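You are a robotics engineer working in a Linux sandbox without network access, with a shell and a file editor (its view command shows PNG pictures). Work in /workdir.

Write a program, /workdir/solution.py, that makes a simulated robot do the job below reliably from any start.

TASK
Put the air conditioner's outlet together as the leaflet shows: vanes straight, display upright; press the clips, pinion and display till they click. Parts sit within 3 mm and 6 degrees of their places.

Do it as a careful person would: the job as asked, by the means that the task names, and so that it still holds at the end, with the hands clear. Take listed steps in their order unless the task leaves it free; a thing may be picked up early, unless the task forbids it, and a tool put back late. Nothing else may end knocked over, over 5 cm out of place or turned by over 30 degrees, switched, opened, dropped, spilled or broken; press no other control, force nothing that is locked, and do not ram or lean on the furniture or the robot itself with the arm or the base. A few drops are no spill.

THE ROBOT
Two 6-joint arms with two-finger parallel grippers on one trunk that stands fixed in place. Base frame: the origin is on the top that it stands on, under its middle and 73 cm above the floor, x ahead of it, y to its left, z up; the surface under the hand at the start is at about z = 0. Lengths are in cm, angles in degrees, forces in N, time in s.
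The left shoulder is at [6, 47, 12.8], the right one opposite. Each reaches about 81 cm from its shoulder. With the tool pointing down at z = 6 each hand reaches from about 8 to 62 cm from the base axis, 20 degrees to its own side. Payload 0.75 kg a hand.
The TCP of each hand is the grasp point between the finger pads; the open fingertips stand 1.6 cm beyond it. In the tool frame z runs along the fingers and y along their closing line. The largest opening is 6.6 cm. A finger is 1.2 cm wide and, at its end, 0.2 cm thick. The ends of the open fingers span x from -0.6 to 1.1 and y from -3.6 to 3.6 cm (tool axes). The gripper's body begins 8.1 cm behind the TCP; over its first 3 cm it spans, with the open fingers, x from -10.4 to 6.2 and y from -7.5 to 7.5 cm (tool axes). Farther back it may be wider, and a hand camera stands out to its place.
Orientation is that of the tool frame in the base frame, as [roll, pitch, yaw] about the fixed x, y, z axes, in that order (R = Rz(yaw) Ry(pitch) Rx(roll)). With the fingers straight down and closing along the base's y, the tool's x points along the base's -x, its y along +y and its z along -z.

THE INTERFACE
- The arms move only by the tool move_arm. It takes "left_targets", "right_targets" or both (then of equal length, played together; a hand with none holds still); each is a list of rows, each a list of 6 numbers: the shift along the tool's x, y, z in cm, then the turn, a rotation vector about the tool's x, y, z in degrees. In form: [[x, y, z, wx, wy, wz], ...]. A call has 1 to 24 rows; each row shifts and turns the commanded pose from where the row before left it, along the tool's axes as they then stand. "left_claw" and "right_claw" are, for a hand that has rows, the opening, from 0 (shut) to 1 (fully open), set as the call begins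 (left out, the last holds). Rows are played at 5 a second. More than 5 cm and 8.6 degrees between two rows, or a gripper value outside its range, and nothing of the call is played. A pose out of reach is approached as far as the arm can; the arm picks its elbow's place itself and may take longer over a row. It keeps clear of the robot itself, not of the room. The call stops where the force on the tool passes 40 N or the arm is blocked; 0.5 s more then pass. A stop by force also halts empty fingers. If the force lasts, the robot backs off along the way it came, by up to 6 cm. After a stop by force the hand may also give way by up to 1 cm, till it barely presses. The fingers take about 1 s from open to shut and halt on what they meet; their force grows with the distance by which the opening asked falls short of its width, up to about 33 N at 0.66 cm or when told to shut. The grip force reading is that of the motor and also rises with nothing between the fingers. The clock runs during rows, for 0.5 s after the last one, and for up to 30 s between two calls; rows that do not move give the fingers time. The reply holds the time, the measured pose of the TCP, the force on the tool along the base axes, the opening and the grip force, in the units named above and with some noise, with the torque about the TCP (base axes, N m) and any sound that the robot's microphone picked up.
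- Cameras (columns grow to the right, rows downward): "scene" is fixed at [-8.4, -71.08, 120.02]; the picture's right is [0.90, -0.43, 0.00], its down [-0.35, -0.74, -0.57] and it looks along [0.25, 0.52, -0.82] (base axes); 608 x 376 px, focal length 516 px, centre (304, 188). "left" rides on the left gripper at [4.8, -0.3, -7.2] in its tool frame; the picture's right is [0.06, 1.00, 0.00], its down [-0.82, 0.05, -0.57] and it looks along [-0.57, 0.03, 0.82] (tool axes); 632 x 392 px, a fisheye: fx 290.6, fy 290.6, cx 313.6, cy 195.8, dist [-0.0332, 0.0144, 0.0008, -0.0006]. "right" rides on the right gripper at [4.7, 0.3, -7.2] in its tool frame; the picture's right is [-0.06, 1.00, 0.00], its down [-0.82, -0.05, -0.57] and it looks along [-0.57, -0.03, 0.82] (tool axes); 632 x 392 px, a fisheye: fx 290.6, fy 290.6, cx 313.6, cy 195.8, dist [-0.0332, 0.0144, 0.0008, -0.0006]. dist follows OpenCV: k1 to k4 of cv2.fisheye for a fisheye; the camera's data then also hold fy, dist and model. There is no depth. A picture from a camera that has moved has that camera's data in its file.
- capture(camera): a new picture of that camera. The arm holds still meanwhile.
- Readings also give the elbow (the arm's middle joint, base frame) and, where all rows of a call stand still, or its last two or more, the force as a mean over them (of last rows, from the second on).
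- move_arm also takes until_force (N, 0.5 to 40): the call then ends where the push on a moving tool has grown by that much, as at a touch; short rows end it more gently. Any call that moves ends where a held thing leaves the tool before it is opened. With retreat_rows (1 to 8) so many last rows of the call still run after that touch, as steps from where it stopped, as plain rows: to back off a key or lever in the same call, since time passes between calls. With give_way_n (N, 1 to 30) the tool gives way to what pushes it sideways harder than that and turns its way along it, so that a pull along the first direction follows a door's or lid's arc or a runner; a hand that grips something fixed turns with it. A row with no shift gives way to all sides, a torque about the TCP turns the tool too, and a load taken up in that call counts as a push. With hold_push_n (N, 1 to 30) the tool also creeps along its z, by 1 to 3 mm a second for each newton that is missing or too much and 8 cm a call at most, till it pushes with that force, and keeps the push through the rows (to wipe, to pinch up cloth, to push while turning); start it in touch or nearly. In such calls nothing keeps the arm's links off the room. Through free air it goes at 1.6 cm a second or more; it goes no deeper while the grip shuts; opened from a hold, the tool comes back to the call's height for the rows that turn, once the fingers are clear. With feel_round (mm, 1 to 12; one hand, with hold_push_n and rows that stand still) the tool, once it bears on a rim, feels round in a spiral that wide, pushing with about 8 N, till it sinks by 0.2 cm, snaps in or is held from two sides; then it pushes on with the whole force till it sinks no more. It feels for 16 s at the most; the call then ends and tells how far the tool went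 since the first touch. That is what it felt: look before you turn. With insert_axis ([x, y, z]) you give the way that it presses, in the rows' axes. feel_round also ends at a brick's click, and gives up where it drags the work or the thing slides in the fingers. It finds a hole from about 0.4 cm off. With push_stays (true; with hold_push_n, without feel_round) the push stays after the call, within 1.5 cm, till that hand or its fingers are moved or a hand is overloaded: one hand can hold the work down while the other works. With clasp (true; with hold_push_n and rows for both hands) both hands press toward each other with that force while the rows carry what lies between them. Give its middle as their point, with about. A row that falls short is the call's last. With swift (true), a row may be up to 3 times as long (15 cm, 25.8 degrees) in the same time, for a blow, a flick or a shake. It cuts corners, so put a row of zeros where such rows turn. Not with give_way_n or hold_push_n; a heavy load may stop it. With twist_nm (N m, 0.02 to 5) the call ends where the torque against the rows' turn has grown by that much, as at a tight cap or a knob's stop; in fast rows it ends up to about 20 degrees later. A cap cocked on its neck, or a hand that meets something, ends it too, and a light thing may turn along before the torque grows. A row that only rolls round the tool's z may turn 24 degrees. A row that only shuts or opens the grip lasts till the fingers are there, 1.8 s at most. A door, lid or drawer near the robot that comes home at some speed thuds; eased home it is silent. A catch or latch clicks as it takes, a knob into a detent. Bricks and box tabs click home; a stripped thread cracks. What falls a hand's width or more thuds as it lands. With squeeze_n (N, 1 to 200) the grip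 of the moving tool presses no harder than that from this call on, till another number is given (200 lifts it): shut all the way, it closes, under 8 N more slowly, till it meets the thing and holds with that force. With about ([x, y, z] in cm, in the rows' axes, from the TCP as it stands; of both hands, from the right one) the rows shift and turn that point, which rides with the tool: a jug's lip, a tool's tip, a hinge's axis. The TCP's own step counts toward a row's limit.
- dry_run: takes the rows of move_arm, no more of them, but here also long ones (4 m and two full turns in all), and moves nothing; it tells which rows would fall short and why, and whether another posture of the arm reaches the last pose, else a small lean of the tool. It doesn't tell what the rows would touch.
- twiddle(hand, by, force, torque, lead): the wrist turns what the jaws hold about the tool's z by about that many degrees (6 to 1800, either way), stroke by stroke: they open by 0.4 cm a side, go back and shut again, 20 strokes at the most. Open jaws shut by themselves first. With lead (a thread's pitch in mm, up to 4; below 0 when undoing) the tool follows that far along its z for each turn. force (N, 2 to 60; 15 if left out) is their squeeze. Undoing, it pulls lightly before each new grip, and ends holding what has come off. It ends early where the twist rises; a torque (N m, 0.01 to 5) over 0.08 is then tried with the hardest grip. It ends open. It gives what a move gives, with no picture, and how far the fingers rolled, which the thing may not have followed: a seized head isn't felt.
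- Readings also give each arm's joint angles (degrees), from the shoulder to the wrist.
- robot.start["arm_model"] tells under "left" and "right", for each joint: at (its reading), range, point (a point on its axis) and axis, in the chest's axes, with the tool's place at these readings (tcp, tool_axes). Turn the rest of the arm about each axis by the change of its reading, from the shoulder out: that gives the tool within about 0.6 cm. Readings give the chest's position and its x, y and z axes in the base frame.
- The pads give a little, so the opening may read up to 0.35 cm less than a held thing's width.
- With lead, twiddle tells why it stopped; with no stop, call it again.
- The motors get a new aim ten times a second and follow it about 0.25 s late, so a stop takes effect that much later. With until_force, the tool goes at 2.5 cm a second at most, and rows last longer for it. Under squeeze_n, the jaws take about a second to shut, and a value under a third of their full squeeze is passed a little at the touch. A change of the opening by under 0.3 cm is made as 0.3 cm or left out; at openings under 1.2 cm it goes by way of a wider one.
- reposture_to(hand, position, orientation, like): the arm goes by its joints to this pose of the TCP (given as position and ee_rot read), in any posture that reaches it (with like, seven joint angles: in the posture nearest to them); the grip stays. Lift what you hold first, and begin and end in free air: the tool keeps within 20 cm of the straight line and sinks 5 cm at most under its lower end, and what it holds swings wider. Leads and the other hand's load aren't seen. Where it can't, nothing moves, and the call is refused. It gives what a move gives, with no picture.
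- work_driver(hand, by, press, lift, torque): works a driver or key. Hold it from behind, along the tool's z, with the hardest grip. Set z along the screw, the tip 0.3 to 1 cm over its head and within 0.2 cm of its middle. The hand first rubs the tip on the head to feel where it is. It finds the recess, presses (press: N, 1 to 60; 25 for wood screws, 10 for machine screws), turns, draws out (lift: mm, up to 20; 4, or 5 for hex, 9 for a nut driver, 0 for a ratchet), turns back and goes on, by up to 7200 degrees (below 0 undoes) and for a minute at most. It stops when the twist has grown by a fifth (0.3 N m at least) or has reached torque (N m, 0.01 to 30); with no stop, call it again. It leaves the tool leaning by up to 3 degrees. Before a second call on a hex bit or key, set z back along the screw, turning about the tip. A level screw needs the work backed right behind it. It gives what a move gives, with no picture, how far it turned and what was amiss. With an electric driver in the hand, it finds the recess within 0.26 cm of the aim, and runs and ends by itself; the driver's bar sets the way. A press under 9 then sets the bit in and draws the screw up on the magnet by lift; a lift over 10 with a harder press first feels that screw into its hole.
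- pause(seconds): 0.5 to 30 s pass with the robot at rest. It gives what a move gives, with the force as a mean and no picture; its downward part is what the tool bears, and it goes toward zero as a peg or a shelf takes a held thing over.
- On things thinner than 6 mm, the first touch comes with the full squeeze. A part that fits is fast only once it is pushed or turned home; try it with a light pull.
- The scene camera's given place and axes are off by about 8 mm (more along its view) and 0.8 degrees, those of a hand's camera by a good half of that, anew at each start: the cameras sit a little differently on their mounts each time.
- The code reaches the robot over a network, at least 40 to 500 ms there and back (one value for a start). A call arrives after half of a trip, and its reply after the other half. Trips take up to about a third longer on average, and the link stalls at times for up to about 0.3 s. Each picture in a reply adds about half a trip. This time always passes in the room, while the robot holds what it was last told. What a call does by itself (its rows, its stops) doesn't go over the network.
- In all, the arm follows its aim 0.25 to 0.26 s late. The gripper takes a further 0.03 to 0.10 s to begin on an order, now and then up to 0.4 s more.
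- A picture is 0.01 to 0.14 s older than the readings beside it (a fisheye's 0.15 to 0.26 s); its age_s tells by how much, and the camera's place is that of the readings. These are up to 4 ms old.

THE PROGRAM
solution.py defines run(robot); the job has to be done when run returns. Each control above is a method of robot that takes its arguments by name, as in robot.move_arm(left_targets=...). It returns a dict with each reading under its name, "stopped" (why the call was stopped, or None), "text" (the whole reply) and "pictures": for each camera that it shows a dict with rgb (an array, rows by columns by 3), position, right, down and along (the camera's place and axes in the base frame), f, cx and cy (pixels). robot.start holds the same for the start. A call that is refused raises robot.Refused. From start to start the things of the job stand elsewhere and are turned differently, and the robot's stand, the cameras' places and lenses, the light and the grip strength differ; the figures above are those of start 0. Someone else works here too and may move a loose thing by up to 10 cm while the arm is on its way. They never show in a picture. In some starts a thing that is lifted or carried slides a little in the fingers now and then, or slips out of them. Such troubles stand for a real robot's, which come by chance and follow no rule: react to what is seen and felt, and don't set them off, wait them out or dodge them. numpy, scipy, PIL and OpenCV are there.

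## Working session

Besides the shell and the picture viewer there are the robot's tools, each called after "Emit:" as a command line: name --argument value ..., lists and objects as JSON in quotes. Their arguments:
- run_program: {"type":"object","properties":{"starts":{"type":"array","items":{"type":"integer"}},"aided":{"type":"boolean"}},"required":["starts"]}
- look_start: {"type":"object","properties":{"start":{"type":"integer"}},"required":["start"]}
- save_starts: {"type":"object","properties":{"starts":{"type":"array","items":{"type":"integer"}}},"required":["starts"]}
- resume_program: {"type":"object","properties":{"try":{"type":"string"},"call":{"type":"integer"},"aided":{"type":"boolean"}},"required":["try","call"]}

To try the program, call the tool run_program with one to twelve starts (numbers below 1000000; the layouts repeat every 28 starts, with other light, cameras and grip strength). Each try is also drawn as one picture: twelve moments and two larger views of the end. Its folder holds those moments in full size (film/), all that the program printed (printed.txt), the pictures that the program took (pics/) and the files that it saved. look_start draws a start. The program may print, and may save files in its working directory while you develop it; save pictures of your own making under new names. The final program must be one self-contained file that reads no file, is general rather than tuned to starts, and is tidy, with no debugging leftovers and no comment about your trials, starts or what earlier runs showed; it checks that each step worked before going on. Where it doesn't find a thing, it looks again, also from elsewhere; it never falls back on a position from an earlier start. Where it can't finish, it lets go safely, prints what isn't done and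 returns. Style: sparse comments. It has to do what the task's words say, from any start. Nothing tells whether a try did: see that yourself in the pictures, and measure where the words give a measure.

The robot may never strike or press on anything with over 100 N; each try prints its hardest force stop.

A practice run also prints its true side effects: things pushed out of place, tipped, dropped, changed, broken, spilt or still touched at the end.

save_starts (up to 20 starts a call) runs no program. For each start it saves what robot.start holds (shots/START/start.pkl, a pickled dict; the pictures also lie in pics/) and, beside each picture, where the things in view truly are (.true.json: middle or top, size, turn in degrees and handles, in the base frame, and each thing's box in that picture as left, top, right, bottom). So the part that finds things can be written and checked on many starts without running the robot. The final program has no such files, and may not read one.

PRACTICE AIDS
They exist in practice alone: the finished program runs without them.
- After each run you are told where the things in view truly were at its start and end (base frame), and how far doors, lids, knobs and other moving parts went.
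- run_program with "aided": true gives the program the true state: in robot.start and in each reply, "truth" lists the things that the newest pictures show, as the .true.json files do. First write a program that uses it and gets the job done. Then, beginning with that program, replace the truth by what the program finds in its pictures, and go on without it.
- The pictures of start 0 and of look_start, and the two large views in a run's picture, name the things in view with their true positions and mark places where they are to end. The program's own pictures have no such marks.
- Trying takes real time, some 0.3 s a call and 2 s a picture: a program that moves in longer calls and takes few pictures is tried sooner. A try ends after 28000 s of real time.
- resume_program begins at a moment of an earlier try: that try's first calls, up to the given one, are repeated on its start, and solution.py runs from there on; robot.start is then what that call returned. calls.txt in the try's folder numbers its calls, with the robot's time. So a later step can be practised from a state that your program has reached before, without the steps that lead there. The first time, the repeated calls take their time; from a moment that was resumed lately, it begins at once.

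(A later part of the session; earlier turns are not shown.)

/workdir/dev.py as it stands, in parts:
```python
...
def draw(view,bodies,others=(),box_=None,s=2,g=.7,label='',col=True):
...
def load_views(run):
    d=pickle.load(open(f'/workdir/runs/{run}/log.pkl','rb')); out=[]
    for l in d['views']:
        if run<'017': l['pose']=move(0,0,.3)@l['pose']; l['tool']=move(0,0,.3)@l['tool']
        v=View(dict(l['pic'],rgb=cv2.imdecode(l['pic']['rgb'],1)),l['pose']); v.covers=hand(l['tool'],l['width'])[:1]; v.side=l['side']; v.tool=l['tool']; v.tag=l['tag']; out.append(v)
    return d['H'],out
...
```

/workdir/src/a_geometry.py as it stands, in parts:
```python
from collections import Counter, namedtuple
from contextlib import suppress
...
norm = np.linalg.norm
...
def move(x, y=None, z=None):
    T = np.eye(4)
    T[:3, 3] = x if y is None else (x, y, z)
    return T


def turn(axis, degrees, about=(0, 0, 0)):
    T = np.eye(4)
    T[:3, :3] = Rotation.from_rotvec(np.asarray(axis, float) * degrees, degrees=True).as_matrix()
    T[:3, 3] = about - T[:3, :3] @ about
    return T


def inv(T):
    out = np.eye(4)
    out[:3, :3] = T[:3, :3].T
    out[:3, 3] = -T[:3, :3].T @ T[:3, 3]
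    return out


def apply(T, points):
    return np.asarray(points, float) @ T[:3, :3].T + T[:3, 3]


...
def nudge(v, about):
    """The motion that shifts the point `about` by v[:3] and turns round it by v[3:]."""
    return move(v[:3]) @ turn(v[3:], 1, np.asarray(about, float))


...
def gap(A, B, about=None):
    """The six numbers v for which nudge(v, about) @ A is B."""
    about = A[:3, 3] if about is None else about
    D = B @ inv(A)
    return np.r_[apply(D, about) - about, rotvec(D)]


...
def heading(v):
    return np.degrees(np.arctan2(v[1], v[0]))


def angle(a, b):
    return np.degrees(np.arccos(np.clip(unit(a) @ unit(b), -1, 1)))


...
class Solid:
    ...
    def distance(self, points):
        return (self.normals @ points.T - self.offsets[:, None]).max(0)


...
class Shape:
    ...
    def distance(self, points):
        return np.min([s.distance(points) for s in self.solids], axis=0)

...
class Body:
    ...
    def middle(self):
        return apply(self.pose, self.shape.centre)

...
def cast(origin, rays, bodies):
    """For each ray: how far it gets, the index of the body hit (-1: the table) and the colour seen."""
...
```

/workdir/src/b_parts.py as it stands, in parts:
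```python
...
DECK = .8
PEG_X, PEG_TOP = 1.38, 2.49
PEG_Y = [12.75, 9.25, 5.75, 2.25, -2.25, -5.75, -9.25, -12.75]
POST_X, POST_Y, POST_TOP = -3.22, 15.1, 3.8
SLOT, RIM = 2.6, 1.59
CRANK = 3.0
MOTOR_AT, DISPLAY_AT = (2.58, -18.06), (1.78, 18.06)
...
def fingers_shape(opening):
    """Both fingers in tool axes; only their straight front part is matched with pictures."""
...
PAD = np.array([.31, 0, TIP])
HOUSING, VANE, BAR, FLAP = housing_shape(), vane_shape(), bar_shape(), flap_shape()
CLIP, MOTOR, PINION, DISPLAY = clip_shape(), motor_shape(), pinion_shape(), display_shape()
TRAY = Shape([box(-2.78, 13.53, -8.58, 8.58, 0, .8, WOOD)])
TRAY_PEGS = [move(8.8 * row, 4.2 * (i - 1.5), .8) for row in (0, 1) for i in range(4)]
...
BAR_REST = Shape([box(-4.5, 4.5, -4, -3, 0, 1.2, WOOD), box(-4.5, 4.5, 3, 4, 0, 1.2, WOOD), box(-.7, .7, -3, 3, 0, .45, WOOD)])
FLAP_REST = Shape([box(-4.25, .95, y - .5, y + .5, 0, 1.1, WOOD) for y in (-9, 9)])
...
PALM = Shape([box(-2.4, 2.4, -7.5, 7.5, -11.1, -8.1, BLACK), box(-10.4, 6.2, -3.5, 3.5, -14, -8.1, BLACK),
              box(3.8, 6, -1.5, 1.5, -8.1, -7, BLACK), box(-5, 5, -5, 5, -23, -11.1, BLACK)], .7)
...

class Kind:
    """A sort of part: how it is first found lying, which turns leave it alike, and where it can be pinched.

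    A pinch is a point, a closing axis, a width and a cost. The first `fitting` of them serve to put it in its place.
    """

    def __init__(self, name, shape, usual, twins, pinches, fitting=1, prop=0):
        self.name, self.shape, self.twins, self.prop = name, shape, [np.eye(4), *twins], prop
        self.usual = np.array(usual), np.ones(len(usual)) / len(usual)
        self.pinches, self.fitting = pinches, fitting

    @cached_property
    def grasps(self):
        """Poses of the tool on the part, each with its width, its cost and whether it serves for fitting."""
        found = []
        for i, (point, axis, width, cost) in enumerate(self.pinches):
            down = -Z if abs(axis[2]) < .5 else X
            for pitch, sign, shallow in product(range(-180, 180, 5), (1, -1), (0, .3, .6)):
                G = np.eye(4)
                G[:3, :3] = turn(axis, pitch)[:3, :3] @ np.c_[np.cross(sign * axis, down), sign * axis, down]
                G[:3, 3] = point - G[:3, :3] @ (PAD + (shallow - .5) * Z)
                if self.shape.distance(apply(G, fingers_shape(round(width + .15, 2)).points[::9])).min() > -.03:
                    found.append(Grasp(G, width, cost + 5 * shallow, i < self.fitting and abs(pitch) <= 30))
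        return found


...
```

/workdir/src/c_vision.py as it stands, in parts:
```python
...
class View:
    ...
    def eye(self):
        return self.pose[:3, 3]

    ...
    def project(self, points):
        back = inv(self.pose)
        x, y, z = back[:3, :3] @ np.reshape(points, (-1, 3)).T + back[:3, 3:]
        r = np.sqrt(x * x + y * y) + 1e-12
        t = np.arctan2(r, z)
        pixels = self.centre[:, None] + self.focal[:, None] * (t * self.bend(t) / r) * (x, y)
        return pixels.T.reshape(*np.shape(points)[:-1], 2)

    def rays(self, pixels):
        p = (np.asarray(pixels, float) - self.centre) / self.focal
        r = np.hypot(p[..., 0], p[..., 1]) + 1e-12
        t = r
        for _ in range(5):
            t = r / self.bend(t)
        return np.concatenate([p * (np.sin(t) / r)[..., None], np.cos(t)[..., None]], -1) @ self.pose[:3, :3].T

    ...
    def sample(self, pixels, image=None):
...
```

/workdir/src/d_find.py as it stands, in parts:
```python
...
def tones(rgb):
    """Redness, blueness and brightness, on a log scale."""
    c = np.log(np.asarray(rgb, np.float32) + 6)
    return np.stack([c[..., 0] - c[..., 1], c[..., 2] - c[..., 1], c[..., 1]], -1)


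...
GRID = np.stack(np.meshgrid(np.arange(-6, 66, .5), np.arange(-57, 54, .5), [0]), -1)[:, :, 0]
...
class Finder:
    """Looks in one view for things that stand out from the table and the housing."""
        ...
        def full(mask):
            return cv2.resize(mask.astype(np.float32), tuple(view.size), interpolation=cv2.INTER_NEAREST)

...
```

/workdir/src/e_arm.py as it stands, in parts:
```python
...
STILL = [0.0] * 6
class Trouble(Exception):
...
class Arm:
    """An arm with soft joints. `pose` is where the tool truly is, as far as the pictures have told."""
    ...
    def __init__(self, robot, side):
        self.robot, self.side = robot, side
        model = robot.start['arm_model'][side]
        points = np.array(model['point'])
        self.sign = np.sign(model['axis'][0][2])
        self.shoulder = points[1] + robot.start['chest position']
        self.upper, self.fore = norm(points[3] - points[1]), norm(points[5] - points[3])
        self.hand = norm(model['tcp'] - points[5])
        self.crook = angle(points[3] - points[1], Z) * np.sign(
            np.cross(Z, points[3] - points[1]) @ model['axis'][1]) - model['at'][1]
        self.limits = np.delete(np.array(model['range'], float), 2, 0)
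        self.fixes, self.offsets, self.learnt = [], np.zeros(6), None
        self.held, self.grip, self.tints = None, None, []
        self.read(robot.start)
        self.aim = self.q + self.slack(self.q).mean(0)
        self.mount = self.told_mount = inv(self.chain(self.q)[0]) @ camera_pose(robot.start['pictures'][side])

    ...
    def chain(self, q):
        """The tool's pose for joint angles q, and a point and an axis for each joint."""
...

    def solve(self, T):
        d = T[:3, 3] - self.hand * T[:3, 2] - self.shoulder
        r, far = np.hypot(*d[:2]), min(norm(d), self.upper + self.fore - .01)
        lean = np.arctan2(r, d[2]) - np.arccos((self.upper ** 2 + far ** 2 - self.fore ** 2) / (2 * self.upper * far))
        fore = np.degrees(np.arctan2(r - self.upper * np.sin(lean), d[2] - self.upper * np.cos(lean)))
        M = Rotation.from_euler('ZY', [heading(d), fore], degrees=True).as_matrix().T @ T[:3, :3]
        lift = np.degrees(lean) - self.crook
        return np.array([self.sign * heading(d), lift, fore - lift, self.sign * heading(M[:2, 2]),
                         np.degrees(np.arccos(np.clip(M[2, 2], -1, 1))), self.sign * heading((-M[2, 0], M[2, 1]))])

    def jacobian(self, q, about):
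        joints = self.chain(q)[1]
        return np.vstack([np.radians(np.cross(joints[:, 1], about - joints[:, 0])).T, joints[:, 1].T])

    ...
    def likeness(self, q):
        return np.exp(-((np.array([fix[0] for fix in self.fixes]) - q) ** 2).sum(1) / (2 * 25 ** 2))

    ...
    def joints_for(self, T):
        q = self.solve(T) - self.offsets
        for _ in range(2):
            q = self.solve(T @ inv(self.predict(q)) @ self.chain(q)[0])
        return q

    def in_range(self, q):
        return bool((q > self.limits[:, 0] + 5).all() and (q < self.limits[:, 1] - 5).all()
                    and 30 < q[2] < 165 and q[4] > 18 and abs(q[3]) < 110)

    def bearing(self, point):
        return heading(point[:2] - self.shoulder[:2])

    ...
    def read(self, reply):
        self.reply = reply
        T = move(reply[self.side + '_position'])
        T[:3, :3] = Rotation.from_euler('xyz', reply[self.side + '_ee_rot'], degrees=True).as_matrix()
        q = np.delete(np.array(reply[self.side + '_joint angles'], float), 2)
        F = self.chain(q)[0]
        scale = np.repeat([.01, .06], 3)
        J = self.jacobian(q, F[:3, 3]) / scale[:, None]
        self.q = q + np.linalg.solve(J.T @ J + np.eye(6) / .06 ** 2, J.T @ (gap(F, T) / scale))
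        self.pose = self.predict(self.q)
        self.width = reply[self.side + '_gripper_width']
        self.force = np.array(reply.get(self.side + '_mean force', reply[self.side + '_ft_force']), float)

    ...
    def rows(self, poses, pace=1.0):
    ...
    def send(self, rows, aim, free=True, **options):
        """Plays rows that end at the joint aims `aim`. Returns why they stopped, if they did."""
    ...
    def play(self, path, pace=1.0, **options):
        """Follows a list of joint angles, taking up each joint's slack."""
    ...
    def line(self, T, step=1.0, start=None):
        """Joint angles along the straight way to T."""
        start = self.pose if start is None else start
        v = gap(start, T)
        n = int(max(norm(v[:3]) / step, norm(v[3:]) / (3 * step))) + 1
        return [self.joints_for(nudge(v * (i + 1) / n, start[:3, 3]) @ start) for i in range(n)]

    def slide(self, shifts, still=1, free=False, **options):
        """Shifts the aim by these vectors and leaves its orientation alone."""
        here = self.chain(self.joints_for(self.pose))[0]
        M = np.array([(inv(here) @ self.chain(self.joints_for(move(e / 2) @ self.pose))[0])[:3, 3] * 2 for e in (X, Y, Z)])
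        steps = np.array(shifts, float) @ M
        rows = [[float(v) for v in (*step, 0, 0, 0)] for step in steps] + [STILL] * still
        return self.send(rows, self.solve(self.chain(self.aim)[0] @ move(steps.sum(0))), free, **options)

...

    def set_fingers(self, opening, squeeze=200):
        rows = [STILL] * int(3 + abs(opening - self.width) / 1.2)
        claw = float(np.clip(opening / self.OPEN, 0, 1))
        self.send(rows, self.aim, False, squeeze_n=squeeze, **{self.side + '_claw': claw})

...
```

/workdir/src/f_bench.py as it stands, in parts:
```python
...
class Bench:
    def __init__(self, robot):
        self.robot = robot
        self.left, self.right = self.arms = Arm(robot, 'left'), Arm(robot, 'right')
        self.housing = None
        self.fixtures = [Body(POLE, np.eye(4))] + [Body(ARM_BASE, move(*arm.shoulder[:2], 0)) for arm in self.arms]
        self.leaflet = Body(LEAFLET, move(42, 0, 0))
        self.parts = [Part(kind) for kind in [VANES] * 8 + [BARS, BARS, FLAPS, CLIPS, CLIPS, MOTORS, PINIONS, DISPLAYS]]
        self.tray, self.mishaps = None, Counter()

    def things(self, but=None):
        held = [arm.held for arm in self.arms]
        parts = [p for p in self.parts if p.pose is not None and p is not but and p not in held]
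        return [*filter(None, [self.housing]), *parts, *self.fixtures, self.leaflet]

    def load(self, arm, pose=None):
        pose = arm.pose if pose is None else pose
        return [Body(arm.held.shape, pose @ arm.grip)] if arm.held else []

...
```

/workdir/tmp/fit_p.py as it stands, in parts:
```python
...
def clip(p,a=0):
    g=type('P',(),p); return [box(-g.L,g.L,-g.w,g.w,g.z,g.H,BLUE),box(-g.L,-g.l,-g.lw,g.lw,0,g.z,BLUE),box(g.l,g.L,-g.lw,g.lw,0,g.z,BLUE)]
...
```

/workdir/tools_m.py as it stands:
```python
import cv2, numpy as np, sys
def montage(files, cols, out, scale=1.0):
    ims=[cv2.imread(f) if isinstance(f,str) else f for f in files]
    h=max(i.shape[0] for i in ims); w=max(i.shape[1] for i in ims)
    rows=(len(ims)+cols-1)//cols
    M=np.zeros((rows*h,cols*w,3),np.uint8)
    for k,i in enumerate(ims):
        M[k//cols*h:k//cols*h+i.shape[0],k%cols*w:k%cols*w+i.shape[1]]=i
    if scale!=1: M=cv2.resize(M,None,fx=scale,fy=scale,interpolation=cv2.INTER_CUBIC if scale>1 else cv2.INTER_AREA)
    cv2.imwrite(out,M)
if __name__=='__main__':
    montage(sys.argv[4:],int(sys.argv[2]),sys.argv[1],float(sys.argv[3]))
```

View /workdir/tmp/m.png

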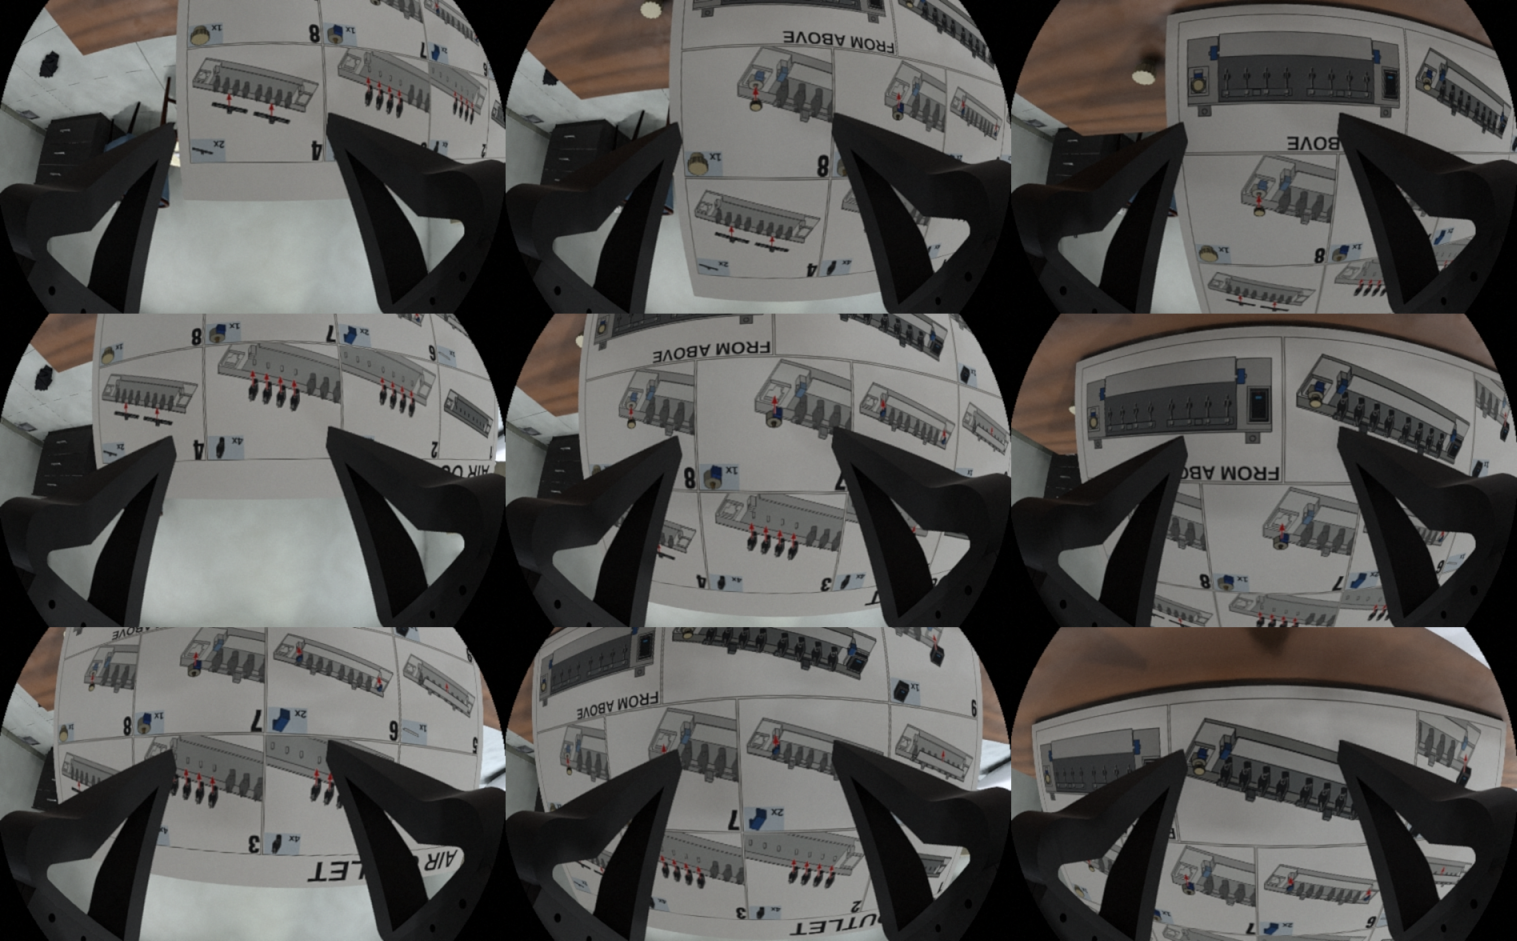

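```bash
cd /workdir && cp -r src src_v1 && python3 - <<'EOF'
import re
p='src/b_parts.py'; s=open(p).read()
a=s.index('class Kind:')
s=s[:a]+'''PITCHES = np.arange(-180, 180, 5)
Grasps = namedtuple('Grasps', 'poses widths costs fitting')


class Kind:
    """A sort of part: how it is first found lying, which turns leave it alike, and where it can be pinched.

    A pinch is a point, a closing axis, a width and a cost. The first `fitting` of them serve to put it in its place,
    which guides it over the last `entry` cm. It may be let go on the table `slop` degrees off its stance.
    """

    def __init__(self, name, shape, usual, twins, pinches, entry, fitting=1, prop=0, slop=15, clicks=False):
        self.name, self.shape, self.twins, self.pinches = name, shape, [np.eye(4), *twins], pinches
        self.usual = np.array(usual), np.ones(len(usual)) / len(usual)
        self.entry, self.fitting, self.prop, self.slop, self.clicks = entry, fitting, prop, slop, clicks

    @cached_property
    def grasps(self):
        """Poses of the tool on the part, for each pinch from all round its closing axis."""
        found = []
        for (i, (point, axis, width, cost)), sign, shallow in product(enumerate(self.pinches), (1, -1), (0, .3, .6)):
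            down = -Z if abs(axis[2]) < .5 else X
            fingers = fingers_shape(round(width + .15, 2))
            probes = fingers.points[fingers.points[:, 2] > -3][::5]
            for pitch in PITCHES:
                G = np.eye(4)
                G[:3, :3] = turn(axis, pitch)[:3, :3] @ np.c_[np.cross(sign * axis, down), sign * axis, down]
                G[:3, 3] = point - G[:3, :3] @ (PAD + (shallow - .5) * Z)
                free = self.shape.distance(apply(G, probes)).min() > -.03
                found.append((G, width, cost + 5 * shallow if free else np.inf, i < self.fitting and abs(pitch) <= 30))
        return Grasps(*map(np.array, zip(*found)))


UPRIGHT, HALF_TURN = [np.eye(4)], [turn(Z, 180)]
VANES = Kind('vane', VANE, UPRIGHT, [], [((.1, 0, 3.8), Y, .24, 0), ((.2, 0, 4), X, 3.15, 3)], 1.69, slop=0)
BARS = Kind('link bar', BAR, UPRIGHT * 2 + [turn(Y, 96)], HALF_TURN,
            [((0, 0, 1.45), X, .9, 0), ((0, 0, 1.45), Y, 1.28, 1)], 1.18, fitting=2, prop=8, slop=25)
FLAPS = Kind('flap', FLAP, UPRIGHT, [], [((-1.445, y, -.15), X, 4.49, abs(y) / 3) for y in (0, -3, 3)], 1.2, fitting=3, prop=3)
CLIPS = Kind('clip', CLIP, [turn(X, 90)], HALF_TURN, [((0, 0, .95), X, 2.7, 0), ((0, 0, 1.2), Y, 1.2, 2)], 1.06, clicks=True)
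MOTORS = Kind('motor', MOTOR, UPRIGHT, [], [((0, 0, 1.55), apply(turn(Z, a), Y), 2.8, abs(a) / 20) for a in (0, -30, 30)]
              + [((-.4, 0, 1.2), X, 3.61, 3)], .79, fitting=3)
PINIONS = Kind('pinion', PINION, UPRIGHT, [turn(Z, a) for a in range(30, 360, 30)],
               [((0, 0, 1.25), apply(turn(Z, a), Y), 2.16, 0) for a in range(0, 180, 30)], .8, fitting=6, clicks=True)
DISPLAYS = Kind('display', DISPLAY, UPRIGHT, [], [((0, 0, 1.6), Y, 3.2, 0), ((0, 0, 1.6), X, 5.6, 3)], .79, clicks=True)

Seat = namedtuple('Seat', 'name kind at')
VANE_SEATS = [Seat('vane %d' % (i + 1), VANES, (PEG_X, y, DECK)) for i, y in enumerate(PEG_Y)]
SEATS = [*VANE_SEATS,
         Seat('left link bar', BARS, (PEG_X + CRANK, 7.5, DECK + 3.18)),
         Seat('right link bar', BARS, (PEG_X + CRANK, -7.5, DECK + 3.18)),
         Seat('flap', FLAPS, (POST_X, 0, SLOT + .28)),
         Seat('left clip', CLIPS, (POST_X, POST_Y, POST_TOP - 1.06)),
         Seat('right clip', CLIPS, (POST_X, -POST_Y, POST_TOP - 1.06)),
         Seat('motor', MOTORS, (*MOTOR_AT, DECK)),
         Seat('pinion', PINIONS, (*MOTOR_AT, DECK + 2.1)),
         Seat('display', DISPLAYS, (*DISPLAY_AT, DECK))]


class Part(Body):
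    def __init__(self, kind):
        super().__init__(kind.shape, None)
        self.kind, self.seat, self.handled, self.fallen = kind, None, False, False
'''
open(p,'w').write(s)

p='src/e_arm.py'; s=open(p).read()
a=s.index('    def solve(self, T):'); b=s.index('    def jacobian')
s=s[:a]+'''    def solve(self, T):
        """Joint angles for a pose, or for each of a stack of poses."""
        x, y, z = (T[..., :3, 3] - self.hand * T[..., :3, 2] - self.shoulder).T
        r, bearing = np.hypot(x, y), heading((x, y))
        far = np.clip(np.hypot(r, z), 8, self.upper + self.fore - .01)
        lean = np.arctan2(r, z) - np.arccos(np.minimum((self.upper ** 2 + far ** 2 - self.fore ** 2) / (2 * self.upper * far), 1))
        fore = np.degrees(np.arctan2(r - self.upper * np.sin(lean), z - self.upper * np.cos(lean)))
        M = (Rotation.from_euler('ZY', np.transpose([bearing, fore]), degrees=True).inv().as_matrix() @ T[..., :3, :3]).T
        lift = np.degrees(lean) - self.crook
        return np.transpose([self.sign * bearing, lift, fore - lift, self.sign * heading(M[2]),
                             np.degrees(np.arccos(np.clip(M[2, 2], -1, 1))), self.sign * heading((-M[0, 2], M[1, 2]))])

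'''+s[b:]
a=s.index('    def in_range'); b=s.index('    def bearing')
s=s[:a]+'''    def in_range(self, q, margin=0):
        lo = np.maximum(self.limits[:, 0] + 5, (-180, -180, 30, -110, 18, -180))
        hi = np.minimum(self.limits[:, 1] - 5, (180, 180, 165, 110, 180, 180))
        return ((q > lo + margin) & (q < hi - margin)).all(-1)

    def strain(self, poses):
        """How awkward it is to come down to each of these poses."""
        q, above = (self.solve(move(rise * Z) @ poses) - self.offsets for rise in (0, 5))
        cost = (q[:, 5] / 110) ** 2 + (q[:, 3] / 60) ** 2 + np.maximum(60 - q[:, 2], 0) / 8
        return np.where(self.in_range(q, 4) & self.in_range(above, 4), cost, np.inf)

'''+s[b:]
a=s.index('    def slide('); b=s.index('    def set_fingers')
s=s[:a]+'''    def shift(self, v, about, free=False):
        """Moves the aim, wherever it is, by the six numbers v."""
        aim = self.aim + self.joints_for(nudge(np.array(v, float), about) @ self.pose) - self.joints_for(self.pose)
        stopped = self.send(self.rows([self.chain(q)[0] for q in (self.aim, aim)]) + [STILL] * 2, aim, free)
        self.ahead = 0 if stopped else max(self.ahead + apply(self.pose @ inv(self.last), about)[2] - about[2] - v[2], 0)
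        return stopped

    def steer(self, T, point=PAD, step=.2, gain=.7, push=None):
        """Goes up or down to T in short steps, which the joints follow closely, each correcting the course.

        With `push` it ends where it is held back by that much. Returns the height that is left.
        """
        def miss():
            return gap(self.pose, T, apply(self.pose, point))

        way = np.sign(miss()[2])
        for _ in range(int(abs(miss()[2]) / step) + 8):
            v = miss()
            if way * v[2] < .04 or self.force[2] > 30 or (push and self.ahead > push):
                break
            v = np.r_[gain * v[:2], way * min(step, way * v[2] + .05), gain * v[3:]]
            if self.shift(v, apply(self.pose, point), free=not push):
                break
            self.ahead *= bool(push)
        return -miss()[2]

    def relax(self):
        """Takes back the push on what the tool stands on."""
        if self.ahead > .1:
            self.shift([0, 0, self.ahead - .05, 0, 0, 0], self.pose[:3, 3])
        self.ahead = 0

    def rise(self, height):
        self.relax()
        return self.play(self.line(move(height * Z) @ self.pose, .5))

'''+s[b:]
s=s.replace('''        self.held, self.grip, self.tints = None, None, []
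''','''        self.held, self.grip, self.tints = None, None, []
        self.pose, self.ahead, self.clicks = None, 0, 0
''')
s=s.replace('''        self.reply = reply
        T = move''','''        self.reply, self.last = reply, self.pose
        self.clicks += 'click' in reply.get('text', '')
        T = move''')
open(p,'w').write(s)

p='src/f_bench.py'; s=open(p).read()
s=s.replace("self.tray, self.mishaps = None, Counter()","self.tray, self.mishaps = None, []")
open(p,'w').write(s)
s=open('src/a_geometry.py').read().replace("import Counter, namedtuple","import namedtuple"); open('src/a_geometry.py','w').write(s)
EOF
git init -q . 2>/dev/null; rm -f src/h_hands.py tmp/cal.pkl tmp/log6.pkl
cat > src/h_plan.py <<'EOF'


# ---------------------------------------------------------------- planning the way from the table to the seat

class Relief:
    """The heights of some bodies over the table, each grown by a margin."""

    CELL, CORNER, SIZE = .2, np.array([-20, -75]), np.array([500, 750])

    def __init__(self, bodies, margin):
        self.heights = np.full(self.SIZE, margin, np.float32)
        for body in bodies:
            for solid in body.shape.solids:
                corners = apply(body.pose, solid.corners)
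                (i0, j0), (i1, j1) = self.cells(corners.min(0) - margin), self.cells(corners.max(0) + margin) + 1
                x, y = ((np.arange(a, b) + .5) * self.CELL + c for a, b, c in zip((i0, j0), (i1, j1), self.CORNER))
                n = solid.normals @ body.pose[:3, :3].T
                offsets = solid.offsets + n @ body.pose[:3, 3] + margin
                up = np.where(abs(n[:, 2]) < 1e-4, 1e-4, n[:, 2])
                z = (offsets - n[:, 0] * x[:, None, None] - n[:, 1] * y[:, None]) / up
                top, patch = z[..., up > 0].min(-1), self.heights[i0:i1, j0:j1]
                patch[:] = np.where(top > z[..., up < 0].max(-1), np.maximum(patch, top), patch)

    def cells(self, points):
        return np.clip(((points[..., :2] - self.CORNER) / self.CELL).astype(int), 0, self.SIZE - 1)

    def under(self, points):
        cells = self.cells(points)
        return self.heights[cells[..., 0], cells[..., 1]]

    def cleared(self, points):
        return (points[..., 2] > self.under(points)).all(-1)


FINGER_PROBES = Shape(fingers_shape(.02).solids, .45).points
PALM_PROBES = Shape(PALM.solids, 1.2).points
Place = namedtuple('Place', 'pose guided cost')
Step = namedtuple('Step', 'arm grasp width place end final')


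class Planner(Scout):
    def seat_pose(self, seat):
        pose = self.housing.pose @ move(seat.at)
        if seat.kind is PINIONS:
            motor = next((p for p in self.parts if p.kind is MOTORS and p.seat), None)
            pose[:2, 3] = apply(motor.pose, 2.5 * Z)[:2] if motor else pose[:2, 3]
        return pose

    def efforts(self, kind, pose, reliefs, spare, chosen=True):
        """What it costs each arm to hold a part at `pose` with each grasp, the fingers `spare` wider."""
        grasps, (tight, loose, wide) = kind.grasps, reliefs
        T = pose @ grasps.poses
        lean, askew = np.degrees(np.arccos(np.clip(-T[:, 2, 2], -1, 1))), np.degrees(np.arcsin(np.minimum(abs(T[:, 2, 1]), 1)))
        efforts = np.full((2, len(T)), np.inf)
        i = np.flatnonzero(np.isfinite(grasps.costs) & (lean < 68) & (askew < 28) & chosen)
        if len(i):
            efforts[:, i] = [arm.strain(T[i]) + grasps.costs[i] + (lean[i] / 30) ** 2 + askew[i] / 10 for arm in self.arms]
            i = i[np.isfinite(efforts[:, i]).any(0)]
            turns, places = T[i, :3, :3].transpose(0, 2, 1), T[i, None, :3, 3]
            opening = np.minimum(grasps.widths[i] + spare, Arm.OPEN)[:, None, None]
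            fingers = (FINGER_PROBES + opening / 2 * np.sign(FINGER_PROBES) * Y) @ turns + places
            palm = PALM_PROBES @ turns + places
            free = tight.cleared(fingers) & wide.cleared(palm)
            efforts[:, i] += np.where(free, 2.0 * ~loose.cleared(fingers + .4 * Z) + 1.0 * ~wide.cleared(palm - .7 * Z), np.inf)
        for arm, failed in self.mishaps:
            alike = (norm(T[:, :3, 3] - failed[:3, 3], axis=1) < 2.5) & ((T[:, :3, :3] * failed[:3, :3]).sum((1, 2)) > 2.9)
            efforts[self.arms.index(arm)] += 3 * alike
        return efforts

    def places(self, part, relief):
        """Where the part can be put down on its way."""
        found = []
        if part.kind is VANES:
            pegs = [self.tray.pose @ peg for peg in TRAY_PEGS] + [self.seat_pose(seat) for seat in VANE_SEATS]
            others = [p.pose[:3, 3] for p in self.things(part) if p.shape is VANE]
            found = [Place(T, True, 0) for T in pegs if all(norm(T[:3, 3] - p) > 2 for p in others)]
        bare = (relief.under(GRID) < 1.5) & (GRID[..., 0] > 4) & (GRID[..., 0] < 50) & (abs(GRID[..., 1]) < 40)
        room = np.minimum(cv2.distanceTransform(bare.astype(np.uint8), cv2.DIST_L2, 5) / 2, 6)
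        spots = {tuple(GRID.reshape(-1, 3)[(room - pull * norm(GRID - (x, y, 0), axis=-1)).argmax()])
                 for x, y, pull in ((12, 0, .6), (40, 0, .6), (13, -9, .4), (13, 9, .4), (30, -28, .3), (16, 24, .3))}
        stances, odds = part.shape.stances
        for stance, odd in zip(stances, odds):
            upright = stance[2, 2] > .95
            if upright or odd > .6 * odds.max() or stance[2, :3] @ part.pose[2, :3] > .95:
                for spot, yaw in product(spots, range(0, 360, 20)):
                    pose = move(spot) @ turn(Z, yaw) @ stance
                    if (relief.under(apply(pose, part.shape.points[::7])) < 1.5).all():
                        found.append(Place(pose, False, 8 * (part.kind is VANES and upright)))
        return found

    def plan(self, part, seat, aside=False):
        """The first step of the cheapest way to bring a part to its seat; with `aside`, one that leads elsewhere."""
        kind, grasps, others = part.kind, part.kind.grasps, self.things(part)
        reliefs = [Relief(others, margin) for margin in (.12, .5, 1.0)]
        lean = np.degrees(np.arccos(np.clip(-grasps.poses[:, 2, 2], -1, 1)))
        places = [Place(self.seat_pose(seat) @ twin, True, 0) for twin in kind.twins]
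        seats = len(places)
        puts = [self.efforts(kind, p.pose, reliefs, .5, grasps.fitting) + lean / 6 for p in places]
        first = self.efforts(kind, part.pose, reliefs, 1.0)
        takes, slips = [], {}
        if aside or (first + np.min(puts, 0)).min() > 8:
            places += [p for p in self.places(part, reliefs[2]) if not p.guided or
                       min(norm(p.pose[:3, 3] - T[:3, 3]) for T in (part.pose, places[0].pose)) > 1.5]
        for n, place in list(enumerate(places))[seats:]:
            takes.append(self.efforts(kind, place.pose, reliefs, 1.0))
            tips = np.arange(-kind.slop // 5, kind.slop // 5 + 1)
            put = np.array([np.roll(takes[-1].reshape(-1, len(PITCHES)), -k, 1).reshape(2, -1) + .3 * k * k for k in tips])
            slips[n] = tips[put.argmin(0)]
            puts.append(put.min(0) + place.cost + place.guided * np.where(grasps.fitting, lean / 6, 6))
        puts, left = np.array(puts), np.r_[np.zeros(seats), np.full(len(takes), np.inf)]
        for _ in range(4 if takes else 0):
            left[seats:] = 7 + (np.array(takes) + (puts + left[:, None, None]).min(0)).min((1, 2))
        left[:seats] += 1e3 * aside
        total = first + puts + left[:, None, None]
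        n, a, g = np.unravel_index(total.argmin(), total.shape)
        if total[n, a, g] > 500:
            raise Trouble('there is no way to take hold of the ' + kind.name)
        tipped = g if n < seats else g - g % len(PITCHES) + (g + slips[n][a, g]) % len(PITCHES)
        end = places[n].pose @ grasps.poses[tipped] @ inv(grasps.poses[g])
        return Step(self.arms[a], grasps.poses[g], grasps.widths[g], places[n], end, n < seats)
EOF
cat > tmp/plan_test.py <<'EOF'
exec(open('/workdir/dev.py').read())
class Fake:
    def __init__(s,st): s.start=pickle.load(open(f'/workdir/shots/{st}/start.pkl','rb'))
def lean_of(T): return round(float(np.degrees(np.arctan2(-T[2, 0], -T[2, 2])))), round(float(np.degrees(np.arcsin(np.clip(abs(T[2, 1]), 0, 1)))))
for st in (0,9,21):
    d=pickle.load(open(f'/workdir/runs/017_start{st}/log.pkl','rb'))
    b=Planner(Fake(st)); b.housing=Body(HOUSING,d['H']); b.leaflet.pose=d['leaflet']
    for p,(n,T) in zip(b.parts,d['parts']): p.pose=T
    fx=d['fixtures'][3:]; b.fixtures+=[Body(s,T) for s,T in zip([FLAP_REST,BAR_REST,TRAY] if len(fx)==3 else [FLAP_REST,TRAY],fx)]; b.tray=b.fixtures[-1]
    print('start',st,'H',d['H'][:2,3])
    for part,seat in zip(b.parts,SEATS):
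        for k in range(5):
            t=time.time(); s=b.plan(part,seat)
            print(' %-14s %-5s from %s lean %s w %.2f -> %s lean %s slop %.0f up %.0f %s  %.1fs'%(seat.name,s.arm.side,part.middle.round(0),lean_of(part.pose@s.grasp),s.width,s.end[:3,3].round(0),lean_of(s.end@s.grasp),norm(gap(s.end,s.place.pose)[3:]),angle(s.place.pose[:3,2],Z),'SEAT' if s.final else 'peg' if s.place.guided else '',time.time()-t))
            part.pose=s.place.pose
            if s.final: part.seat=seat; break
EOF
export OMP_NUM_THREADS=1 OPENBLAS_NUM_THREADS=1; python3 tmp/plan_test.py
```

```text
start 0 H [26.45  2.54]
 vane 1         left  from [29. 15.  4.] lean (-1, 0) w 0.24 -> [28. 15.  1.] lean (0, 0) slop 0 up 0 SEAT  0.3s
 vane 2         left  from [29. 12.  4.] lean (0, 0) w 0.24 -> [28. 12.  1.] lean (0, 0) slop 0 up 0 SEAT  0.1s
 vane 3         left  from [29.  8.  4.] lean (0, 1) w 0.24 -> [28.  8.  1.] lean (0, 0) slop 0 up 0 SEAT  0.1s
 vane 4         left  from [22. 43.  4.] lean (0, 0) w 0.24 -> [28.  5.  1.] lean (0, 0) slop 0 up 0 SEAT  0.1s
 vane 5         left  from [34. 33.  4.] lean (0, 0) w 0.24 -> [28.  0.  1.] lean (0, 0) slop 0 up 0 SEAT  0.1s
 vane 6         left  from [33. 37.  4.] lean (0, 0) w 0.24 -> [28. -3.  1.] lean (0, 0) slop 0 up 0 SEAT  0.1s
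 vane 7         left  from [32. 41.  4.] lean (15, 0) w 0.24 -> [28. -7.  1.] lean (15, 0) slop 0 up 0 SEAT  0.1s
 vane 8         left  from [31. 45.  4.] lean (0, 0) w 0.24 -> [11. -3. -0.] lean (0, 0) slop 0 up 0   3.1s
 vane 8         right from [11. -4.  3.] lean (0, 0) w 0.24 -> [ 28. -10.   1.] lean (0, 0) slop 0 up 0 SEAT  0.1s
 left link bar  right from [ 14. -25.   1.] lean (20, 1) w 0.90 -> [31. 10.  4.] lean (20, 0) slop 0 up 0 SEAT  0.2s
 right link bar right from [ 38. -31.   1.] lean (1, 1) w 0.90 -> [31. -5.  4.] lean (0, 0) slop 0 up 0 SEAT  0.1s
 flap           right from [39. -3.  2.] lean (0, 2) w 4.49 -> [23.  3.  3.] lean (0, 0) slop 0 up 0 SEAT  0.2s
 left clip      right from [ 37. -26.   1.] lean (-30, 0) w 2.70 -> [13. 24.  0.] lean (50, 0) slop 10 up 0   6.8s
 left clip      left  from [13. 24.  1.] lean (0, 0) w 2.70 -> [23. 18.  3.] lean (0, 0) slop 0 up 0 SEAT  0.1s
 right clip     left  from [12.  4.  1.] lean (35, 0) w 2.70 -> [13.  9.  0.] lean (-40, 0) slop 15 up 0   6.0s
 right clip     right from [13.  9.  1.] lean (5, 0) w 2.70 -> [ 23. -13.   3.] lean (5, 0) slop 0 up 0 SEAT  0.1s
 motor          right from [  8. -13.   1.] lean (0, 0) w 2.80 -> [ 29. -16.   1.] lean (0, 0) slop 0 up 0 SEAT  0.3s
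 pinion         right from [ 54. -31.   1.] lean (-15, 0) w 2.16 -> [ 29. -16.   3.] lean (-15, 0) slop 0 up 0 SEAT  0.6s
 display        right from [ 31. -41.   1.] lean (0, 0) w 3.20 -> [12. -0.  0.] lean (0, 0) slop 0 up 0   5.9s
 display        left  from [12. -0.  1.] lean (0, 0) w 3.20 -> [28. 21.  1.] lean (0, 0) slop 0 up 0 SEAT  0.1s
start 9 H [27.18 -1.86]
 vane 1         left  from [30. 11.  4.] lean (0, 1) w 0.24 -> [28. 11.  1.] lean (0, 0) slop 0 up 0 SEAT  0.1s
 vane 2         left  from [30.  7.  4.] lean (0, 0) w 0.24 -> [28.  7.  1.] lean (0, 0) slop 0 up 0 SEAT  0.1s
 vane 3         left  from [30.  4.  4.] lean (-1, 1) w 0.24 -> [28.  4.  1.] lean (0, 0) slop 0 up 0 SEAT  0.1s
 vane 4         left  from [19. 40.  4.] lean (0, 0) w 0.24 -> [29.  0.  1.] lean (0, 0) slop 0 up 0 SEAT  0.1s
 vane 5         left  from [28. 27.  4.] lean (0, 0) w 0.24 -> [29. -4.  1.] lean (0, 0) slop 0 up 0 SEAT  0.1s
 vane 6         left  from [28. 32.  4.] lean (20, 0) w 0.24 -> [29. -8.  1.] lean (20, 0) slop 0 up 0 SEAT  0.1s
 vane 7         left  from [28. 36.  4.] lean (0, 0) w 0.24 -> [12.  1. -0.] lean (0, 0) slop 0 up 0   2.5s
 vane 7         right from [12. -0.  3.] lean (0, 0) w 0.24 -> [ 29. -11.   1.] lean (0, 0) slop 0 up 0 SEAT  0.1s
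 vane 8         left  from [28. 40.  4.] lean (0, 0) w 0.24 -> [12.  1. -0.] lean (0, 0) slop 0 up 0   2.6s
 vane 8         right from [12. -0.  3.] lean (0, 0) w 0.24 -> [ 29. -15.   1.] lean (0, 0) slop 0 up 0 SEAT  0.1s
 left link bar  right from [ 16. -20.   2.] lean (14, 1) w 0.90 -> [31.  6.  4.] lean (10, 0) slop 0 up 0 SEAT  0.1s
 right link bar right from [ 25. -11.   2.] lean (0, 1) w 0.90 -> [32. -9.  4.] lean (0, 0) slop 0 up 0 SEAT  0.1s
 flap           right from [42.  0.  1.] lean (11, 1) w 4.49 -> [24. -2.  3.] lean (10, 0) slop 0 up 0 SEAT  0.1s
 left clip      right from [ 20. -28.   1.] lean (-30, 0) w 2.70 -> [14. 18.  0.] lean (50, 0) slop 10 up 0   6.1s
 left clip      left  from [14. 18.  1.] lean (0, 0) w 2.70 -> [24. 13.  3.] lean (0, 0) slop 0 up 0 SEAT  0.1s
 right clip     right from [ 13. -16.   1.] lean (-25, 0) w 2.70 -> [ 30. -27.   0.] lean (50, 0) slop 15 up 0   6.8s
 right clip     right from [ 30. -27.   1.] lean (0, 0) w 2.70 -> [ 24. -17.   3.] lean (0, 0) slop 0 up 0 SEAT  0.1s
 motor          right from [ 55. -34.   1.] lean (0, 0) w 2.80 -> [ 30. -20.   1.] lean (0, 0) slop 0 up 0 SEAT  0.1s
 pinion         right from [ 40. -21.   1.] lean (0, 0) w 2.16 -> [ 30. -20.   3.] lean (0, 0) slop 0 up 0 SEAT  0.3s
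 display        right from [ 39. -29.   1.] lean (-5, 0) w 3.20 -> [12. -0.  0.] lean (-5, 0) slop 0 up 0   7.3s
 display        left  from [12. -0.  1.] lean (0, 0) w 3.20 -> [29. 16.  1.] lean (0, 0) slop 0 up 0 SEAT  0.1s
start 21 H [27.26 -2.15]
 vane 1         left  from [30. 11.  4.] lean (0, 1) w 0.24 -> [29. 11.  1.] lean (0, 0) slop 0 up 0 SEAT  0.1s
 vane 2         left  from [30.  7.  4.] lean (0, 1) w 0.24 -> [29.  7.  1.] lean (0, 0) slop 0 up 0 SEAT  0.1s
 vane 3         left  from [30.  4.  5.] lean (0, 1) w 0.24 -> [29.  4.  1.] lean (0, 0) slop 0 up 0 SEAT  0.1s
 vane 4         left  from [23. 40.  4.] lean (0, 0) w 0.24 -> [29.  0.  1.] lean (0, 0) slop 0 up 0 SEAT  0.1s
 vane 5         left  from [32. 27.  4.] lean (0, 0) w 0.24 -> [29. -4.  1.] lean (0, 0) slop 0 up 0 SEAT  0.1s
 vane 6         left  from [32. 31.  4.] lean (-20, 0) w 0.24 -> [29. -8.  1.] lean (-20, 0) slop 0 up 0 SEAT  3.4s
 vane 7         left  from [32. 35.  4.] lean (0, 0) w 0.24 -> [11. -3. -0.] lean (0, 0) slop 0 up 0   2.6s
 vane 7         right from [10. -4.  3.] lean (0, 0) w 0.24 -> [ 29. -11.   1.] lean (0, 0) slop 0 up 0 SEAT  0.1s
 vane 8         left  from [32. 40.  4.] lean (0, 0) w 0.24 -> [11. -3. -0.] lean (0, 0) slop 0 up 0   2.6s
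 vane 8         right from [10. -4.  3.] lean (0, 0) w 0.24 -> [ 29. -15.   1.] lean (0, 0) slop 0 up 0 SEAT  0.1s
 left link bar  right from [ 20. -32.   1.] lean (-40, 3) w 1.28 -> [12. 24.  0.] lean (55, 0) slop 10 up 0   2.9s
 left link bar  left  from [12. 24.  1.] lean (0, 0) w 0.90 -> [32.  5.  4.] lean (0, 0) slop 0 up 0 SEAT  0.1s
 right link bar right from [ 44. -29.   1.] lean (0, 0) w 0.90 -> [ 32. -10.   4.] lean (0, 0) slop 0 up 0 SEAT  0.1s
 flap           right from [44. -1.  2.] lean (10, 1) w 4.49 -> [24. -2.  3.] lean (10, 0) slop 0 up 0 SEAT  0.1s
 left clip      right from [ 13. -27.   1.] lean (-5, 0) w 2.70 -> [ 38. -26.   1.] lean (-5, 0) slop 0 up 90   5.7s
 left clip      right from [ 38. -27.   1.] lean (-35, 0) w 2.70 -> [12. 24.  0.] lean (50, 0) slop 5 up 0   5.9s
 left clip      left  from [12. 24.  1.] lean (0, 0) w 2.70 -> [24. 13.  3.] lean (0, 0) slop 0 up 0 SEAT  0.1s
 right clip     right from [ 61. -30.   0.] lean (-10, 0) w 2.70 -> [ 38. -26.   1.] lean (-10, 0) slop 0 up 90   6.5s
 right clip     right from [ 38. -27.   1.] lean (-35, 0) w 2.70 -> [ 39. -27.   0.] lean (50, 0) slop 5 up 0   6.2s
 right clip     right from [ 39. -27.   1.] lean (0, 0) w 2.70 -> [ 24. -17.   3.] lean (0, 0) slop 0 up 0 SEAT  0.1s
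 motor          right from [ 17. -18.   1.] lean (0, 0) w 2.80 -> [ 30. -20.   1.] lean (0, 0) slop 0 up 0 SEAT  0.1s
 pinion         right from [15. -9.  1.] lean (0, 0) w 2.16 -> [ 30. -20.   3.] lean (0, 0) slop 0 up 0 SEAT  0.3s
 display        right from [ 39. -44.   1.] lean (-5, 0) w 3.20 -> [12. -0.  0.] lean (-5, 0) slop 0 up 0   5.8s
 display        left  from [12. -0.  1.] lean (0, 0) w 3.20 -> [29. 16.  1.] lean (0, 0) slop 0 up 0 SEAT  0.1s
```

```bash
cd /workdir && export OMP_NUM_THREADS=1 OPENBLAS_NUM_THREADS=1; cat > tmp/vc.py <<'EOF'
exec(open('/workdir/dev.py').read())
ims=[]
for st in (0,9,21):
    d=pickle.load(open(f'/workdir/runs/017_start{st}/log.pkl','rb')); H,views=load_views(f'017_start{st}'); Hb=Body(HOUSING,H)
    k=0
    for l,v in zip(d['views'],views):
        fs=[f for f in l['fits'] if f[0]=='VANE' and f[2]>.6]
        if not fs or l['width']<.5: continue
        body=Body(VANE,v.pose@fs[0][1]); f=Finder(v,d['tints'][v.side],Hb,[])
        c=v.project(apply(body.pose,VANE.corners)); (u0,v0),(u1,v1)=c.min(0),c.max(0)
        px=np.stack(np.meshgrid(np.linspace(u0,u1,45),np.linspace(v0,v1,45)),-1).reshape(-1,2); _,w,col=cast(v.eye,v.rays(px),[body]+v.covers)
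        s=v.sample(px[w==0],f.maps)[:,:3]; e=tones(col[w==0])
        print(st,l['n'],body.middle.round(0),'off p10,50,90',np.percentile(s-e,[10,50,90],axis=0).T.round(2).tolist(),'like %.2f'%likeness(s,e).mean())
        k+=1
        if k in (1,2): ims.append(draw(v,[body],box_=(130,20,500,330),s=1.3,label=(st,l['n'])))
montage(ims,3,'tmp/m.png')
EOF
python3 tmp/vc.py
```

```text
0 54 [25. 30.  4.] off p10,50,90 [[-0.07, -0.01, 0.12], [-0.16, 0.03, 0.11], [-0.43, -0.02, 0.46]] like 0.85
0 59 [29. 15.  4.] off p10,50,90 [[-0.1, -0.07, -0.04], [0.07, 0.1, 0.13], [-0.24, 0.05, 0.35]] like 0.90
0 60 [24. 35.  4.] off p10,50,90 [[-0.06, 0.04, 0.12], [-0.16, -0.03, 0.1], [-0.5, 0.16, 0.46]] like 0.84
0 65 [29. 12.  4.] off p10,50,90 [[-0.11, -0.08, -0.05], [0.07, 0.1, 0.13], [-0.31, -0.04, 0.28]] like 0.89
0 66 [23. 39.  4.] off p10,50,90 [[-0.06, 0.06, 0.14], [-0.18, -0.06, 0.09], [-0.64, 0.12, 0.32]] like 0.83
0 67 [23. 39.  4.] off p10,50,90 [[-0.07, 0.01, 0.14], [-0.18, 0.01, 0.11], [-0.54, -0.05, 0.41]] like 0.82
0 74 [29.  8.  4.] off p10,50,90 [[-0.11, -0.08, -0.05], [0.07, 0.1, 0.13], [-0.25, 0.03, 0.36]] like 0.89
9 56 [19. 27.  4.] off p10,50,90 [[-0.07, 0.01, 0.12], [-0.15, 0.01, 0.1], [-0.5, 0.06, 0.51]] like 0.84
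9 62 [30. 11.  4.] off p10,50,90 [[-0.12, -0.07, -0.03], [0.05, 0.09, 0.14], [-0.36, 0.1, 0.62]] like 0.80
9 63 [19. 31.  4.] off p10,50,90 [[-0.07, 0.02, 0.13], [-0.17, -0.0, 0.11], [-0.57, -0.02, 0.46]] like 0.82
9 70 [30.  7.  4.] off p10,50,90 [[-0.13, -0.08, -0.03], [0.04, 0.1, 0.15], [-0.29, 0.06, 0.6]] like 0.82
9 71 [19. 36.  4.] off p10,50,90 [[-0.07, 0.02, 0.12], [-0.18, -0.01, 0.1], [-0.68, -0.1, 0.35]] like 0.79
9 78 [30.  4.  4.] off p10,50,90 [[-0.12, -0.07, -0.02], [0.05, 0.1, 0.15], [-0.45, 0.07, 0.5]] like 0.80
21 56 [23. 27.  4.] off p10,50,90 [[-0.07, 0.0, 0.12], [-0.15, 0.04, 0.11], [-0.42, -0.08, 0.42]] like 0.87
21 63 [30. 11.  4.] off p10,50,90 [[-0.07, -0.06, -0.05], [0.08, 0.1, 0.11], [-0.22, -0.0, 0.45]] like 0.91
21 64 [23. 31.  4.] off p10,50,90 [[-0.06, 0.05, 0.14], [-0.17, -0.02, 0.1], [-0.46, -0.04, 0.44]] like 0.84
21 71 [30.  7.  4.] off p10,50,90 [[-0.08, -0.06, -0.05], [0.08, 0.1, 0.11], [-0.22, 0.03, 0.51]] like 0.90
21 72 [23. 36.  4.] off p10,50,90 [[-0.05, 0.07, 0.13], [-0.17, -0.05, 0.09], [-0.56, 0.01, 0.31]] like 0.84
21 73 [23. 36.  4.] off p10,50,90 [[-0.06, 0.02, 0.13], [-0.18, 0.02, 0.1], [-0.59, -0.17, 0.39]] like 0.82
```

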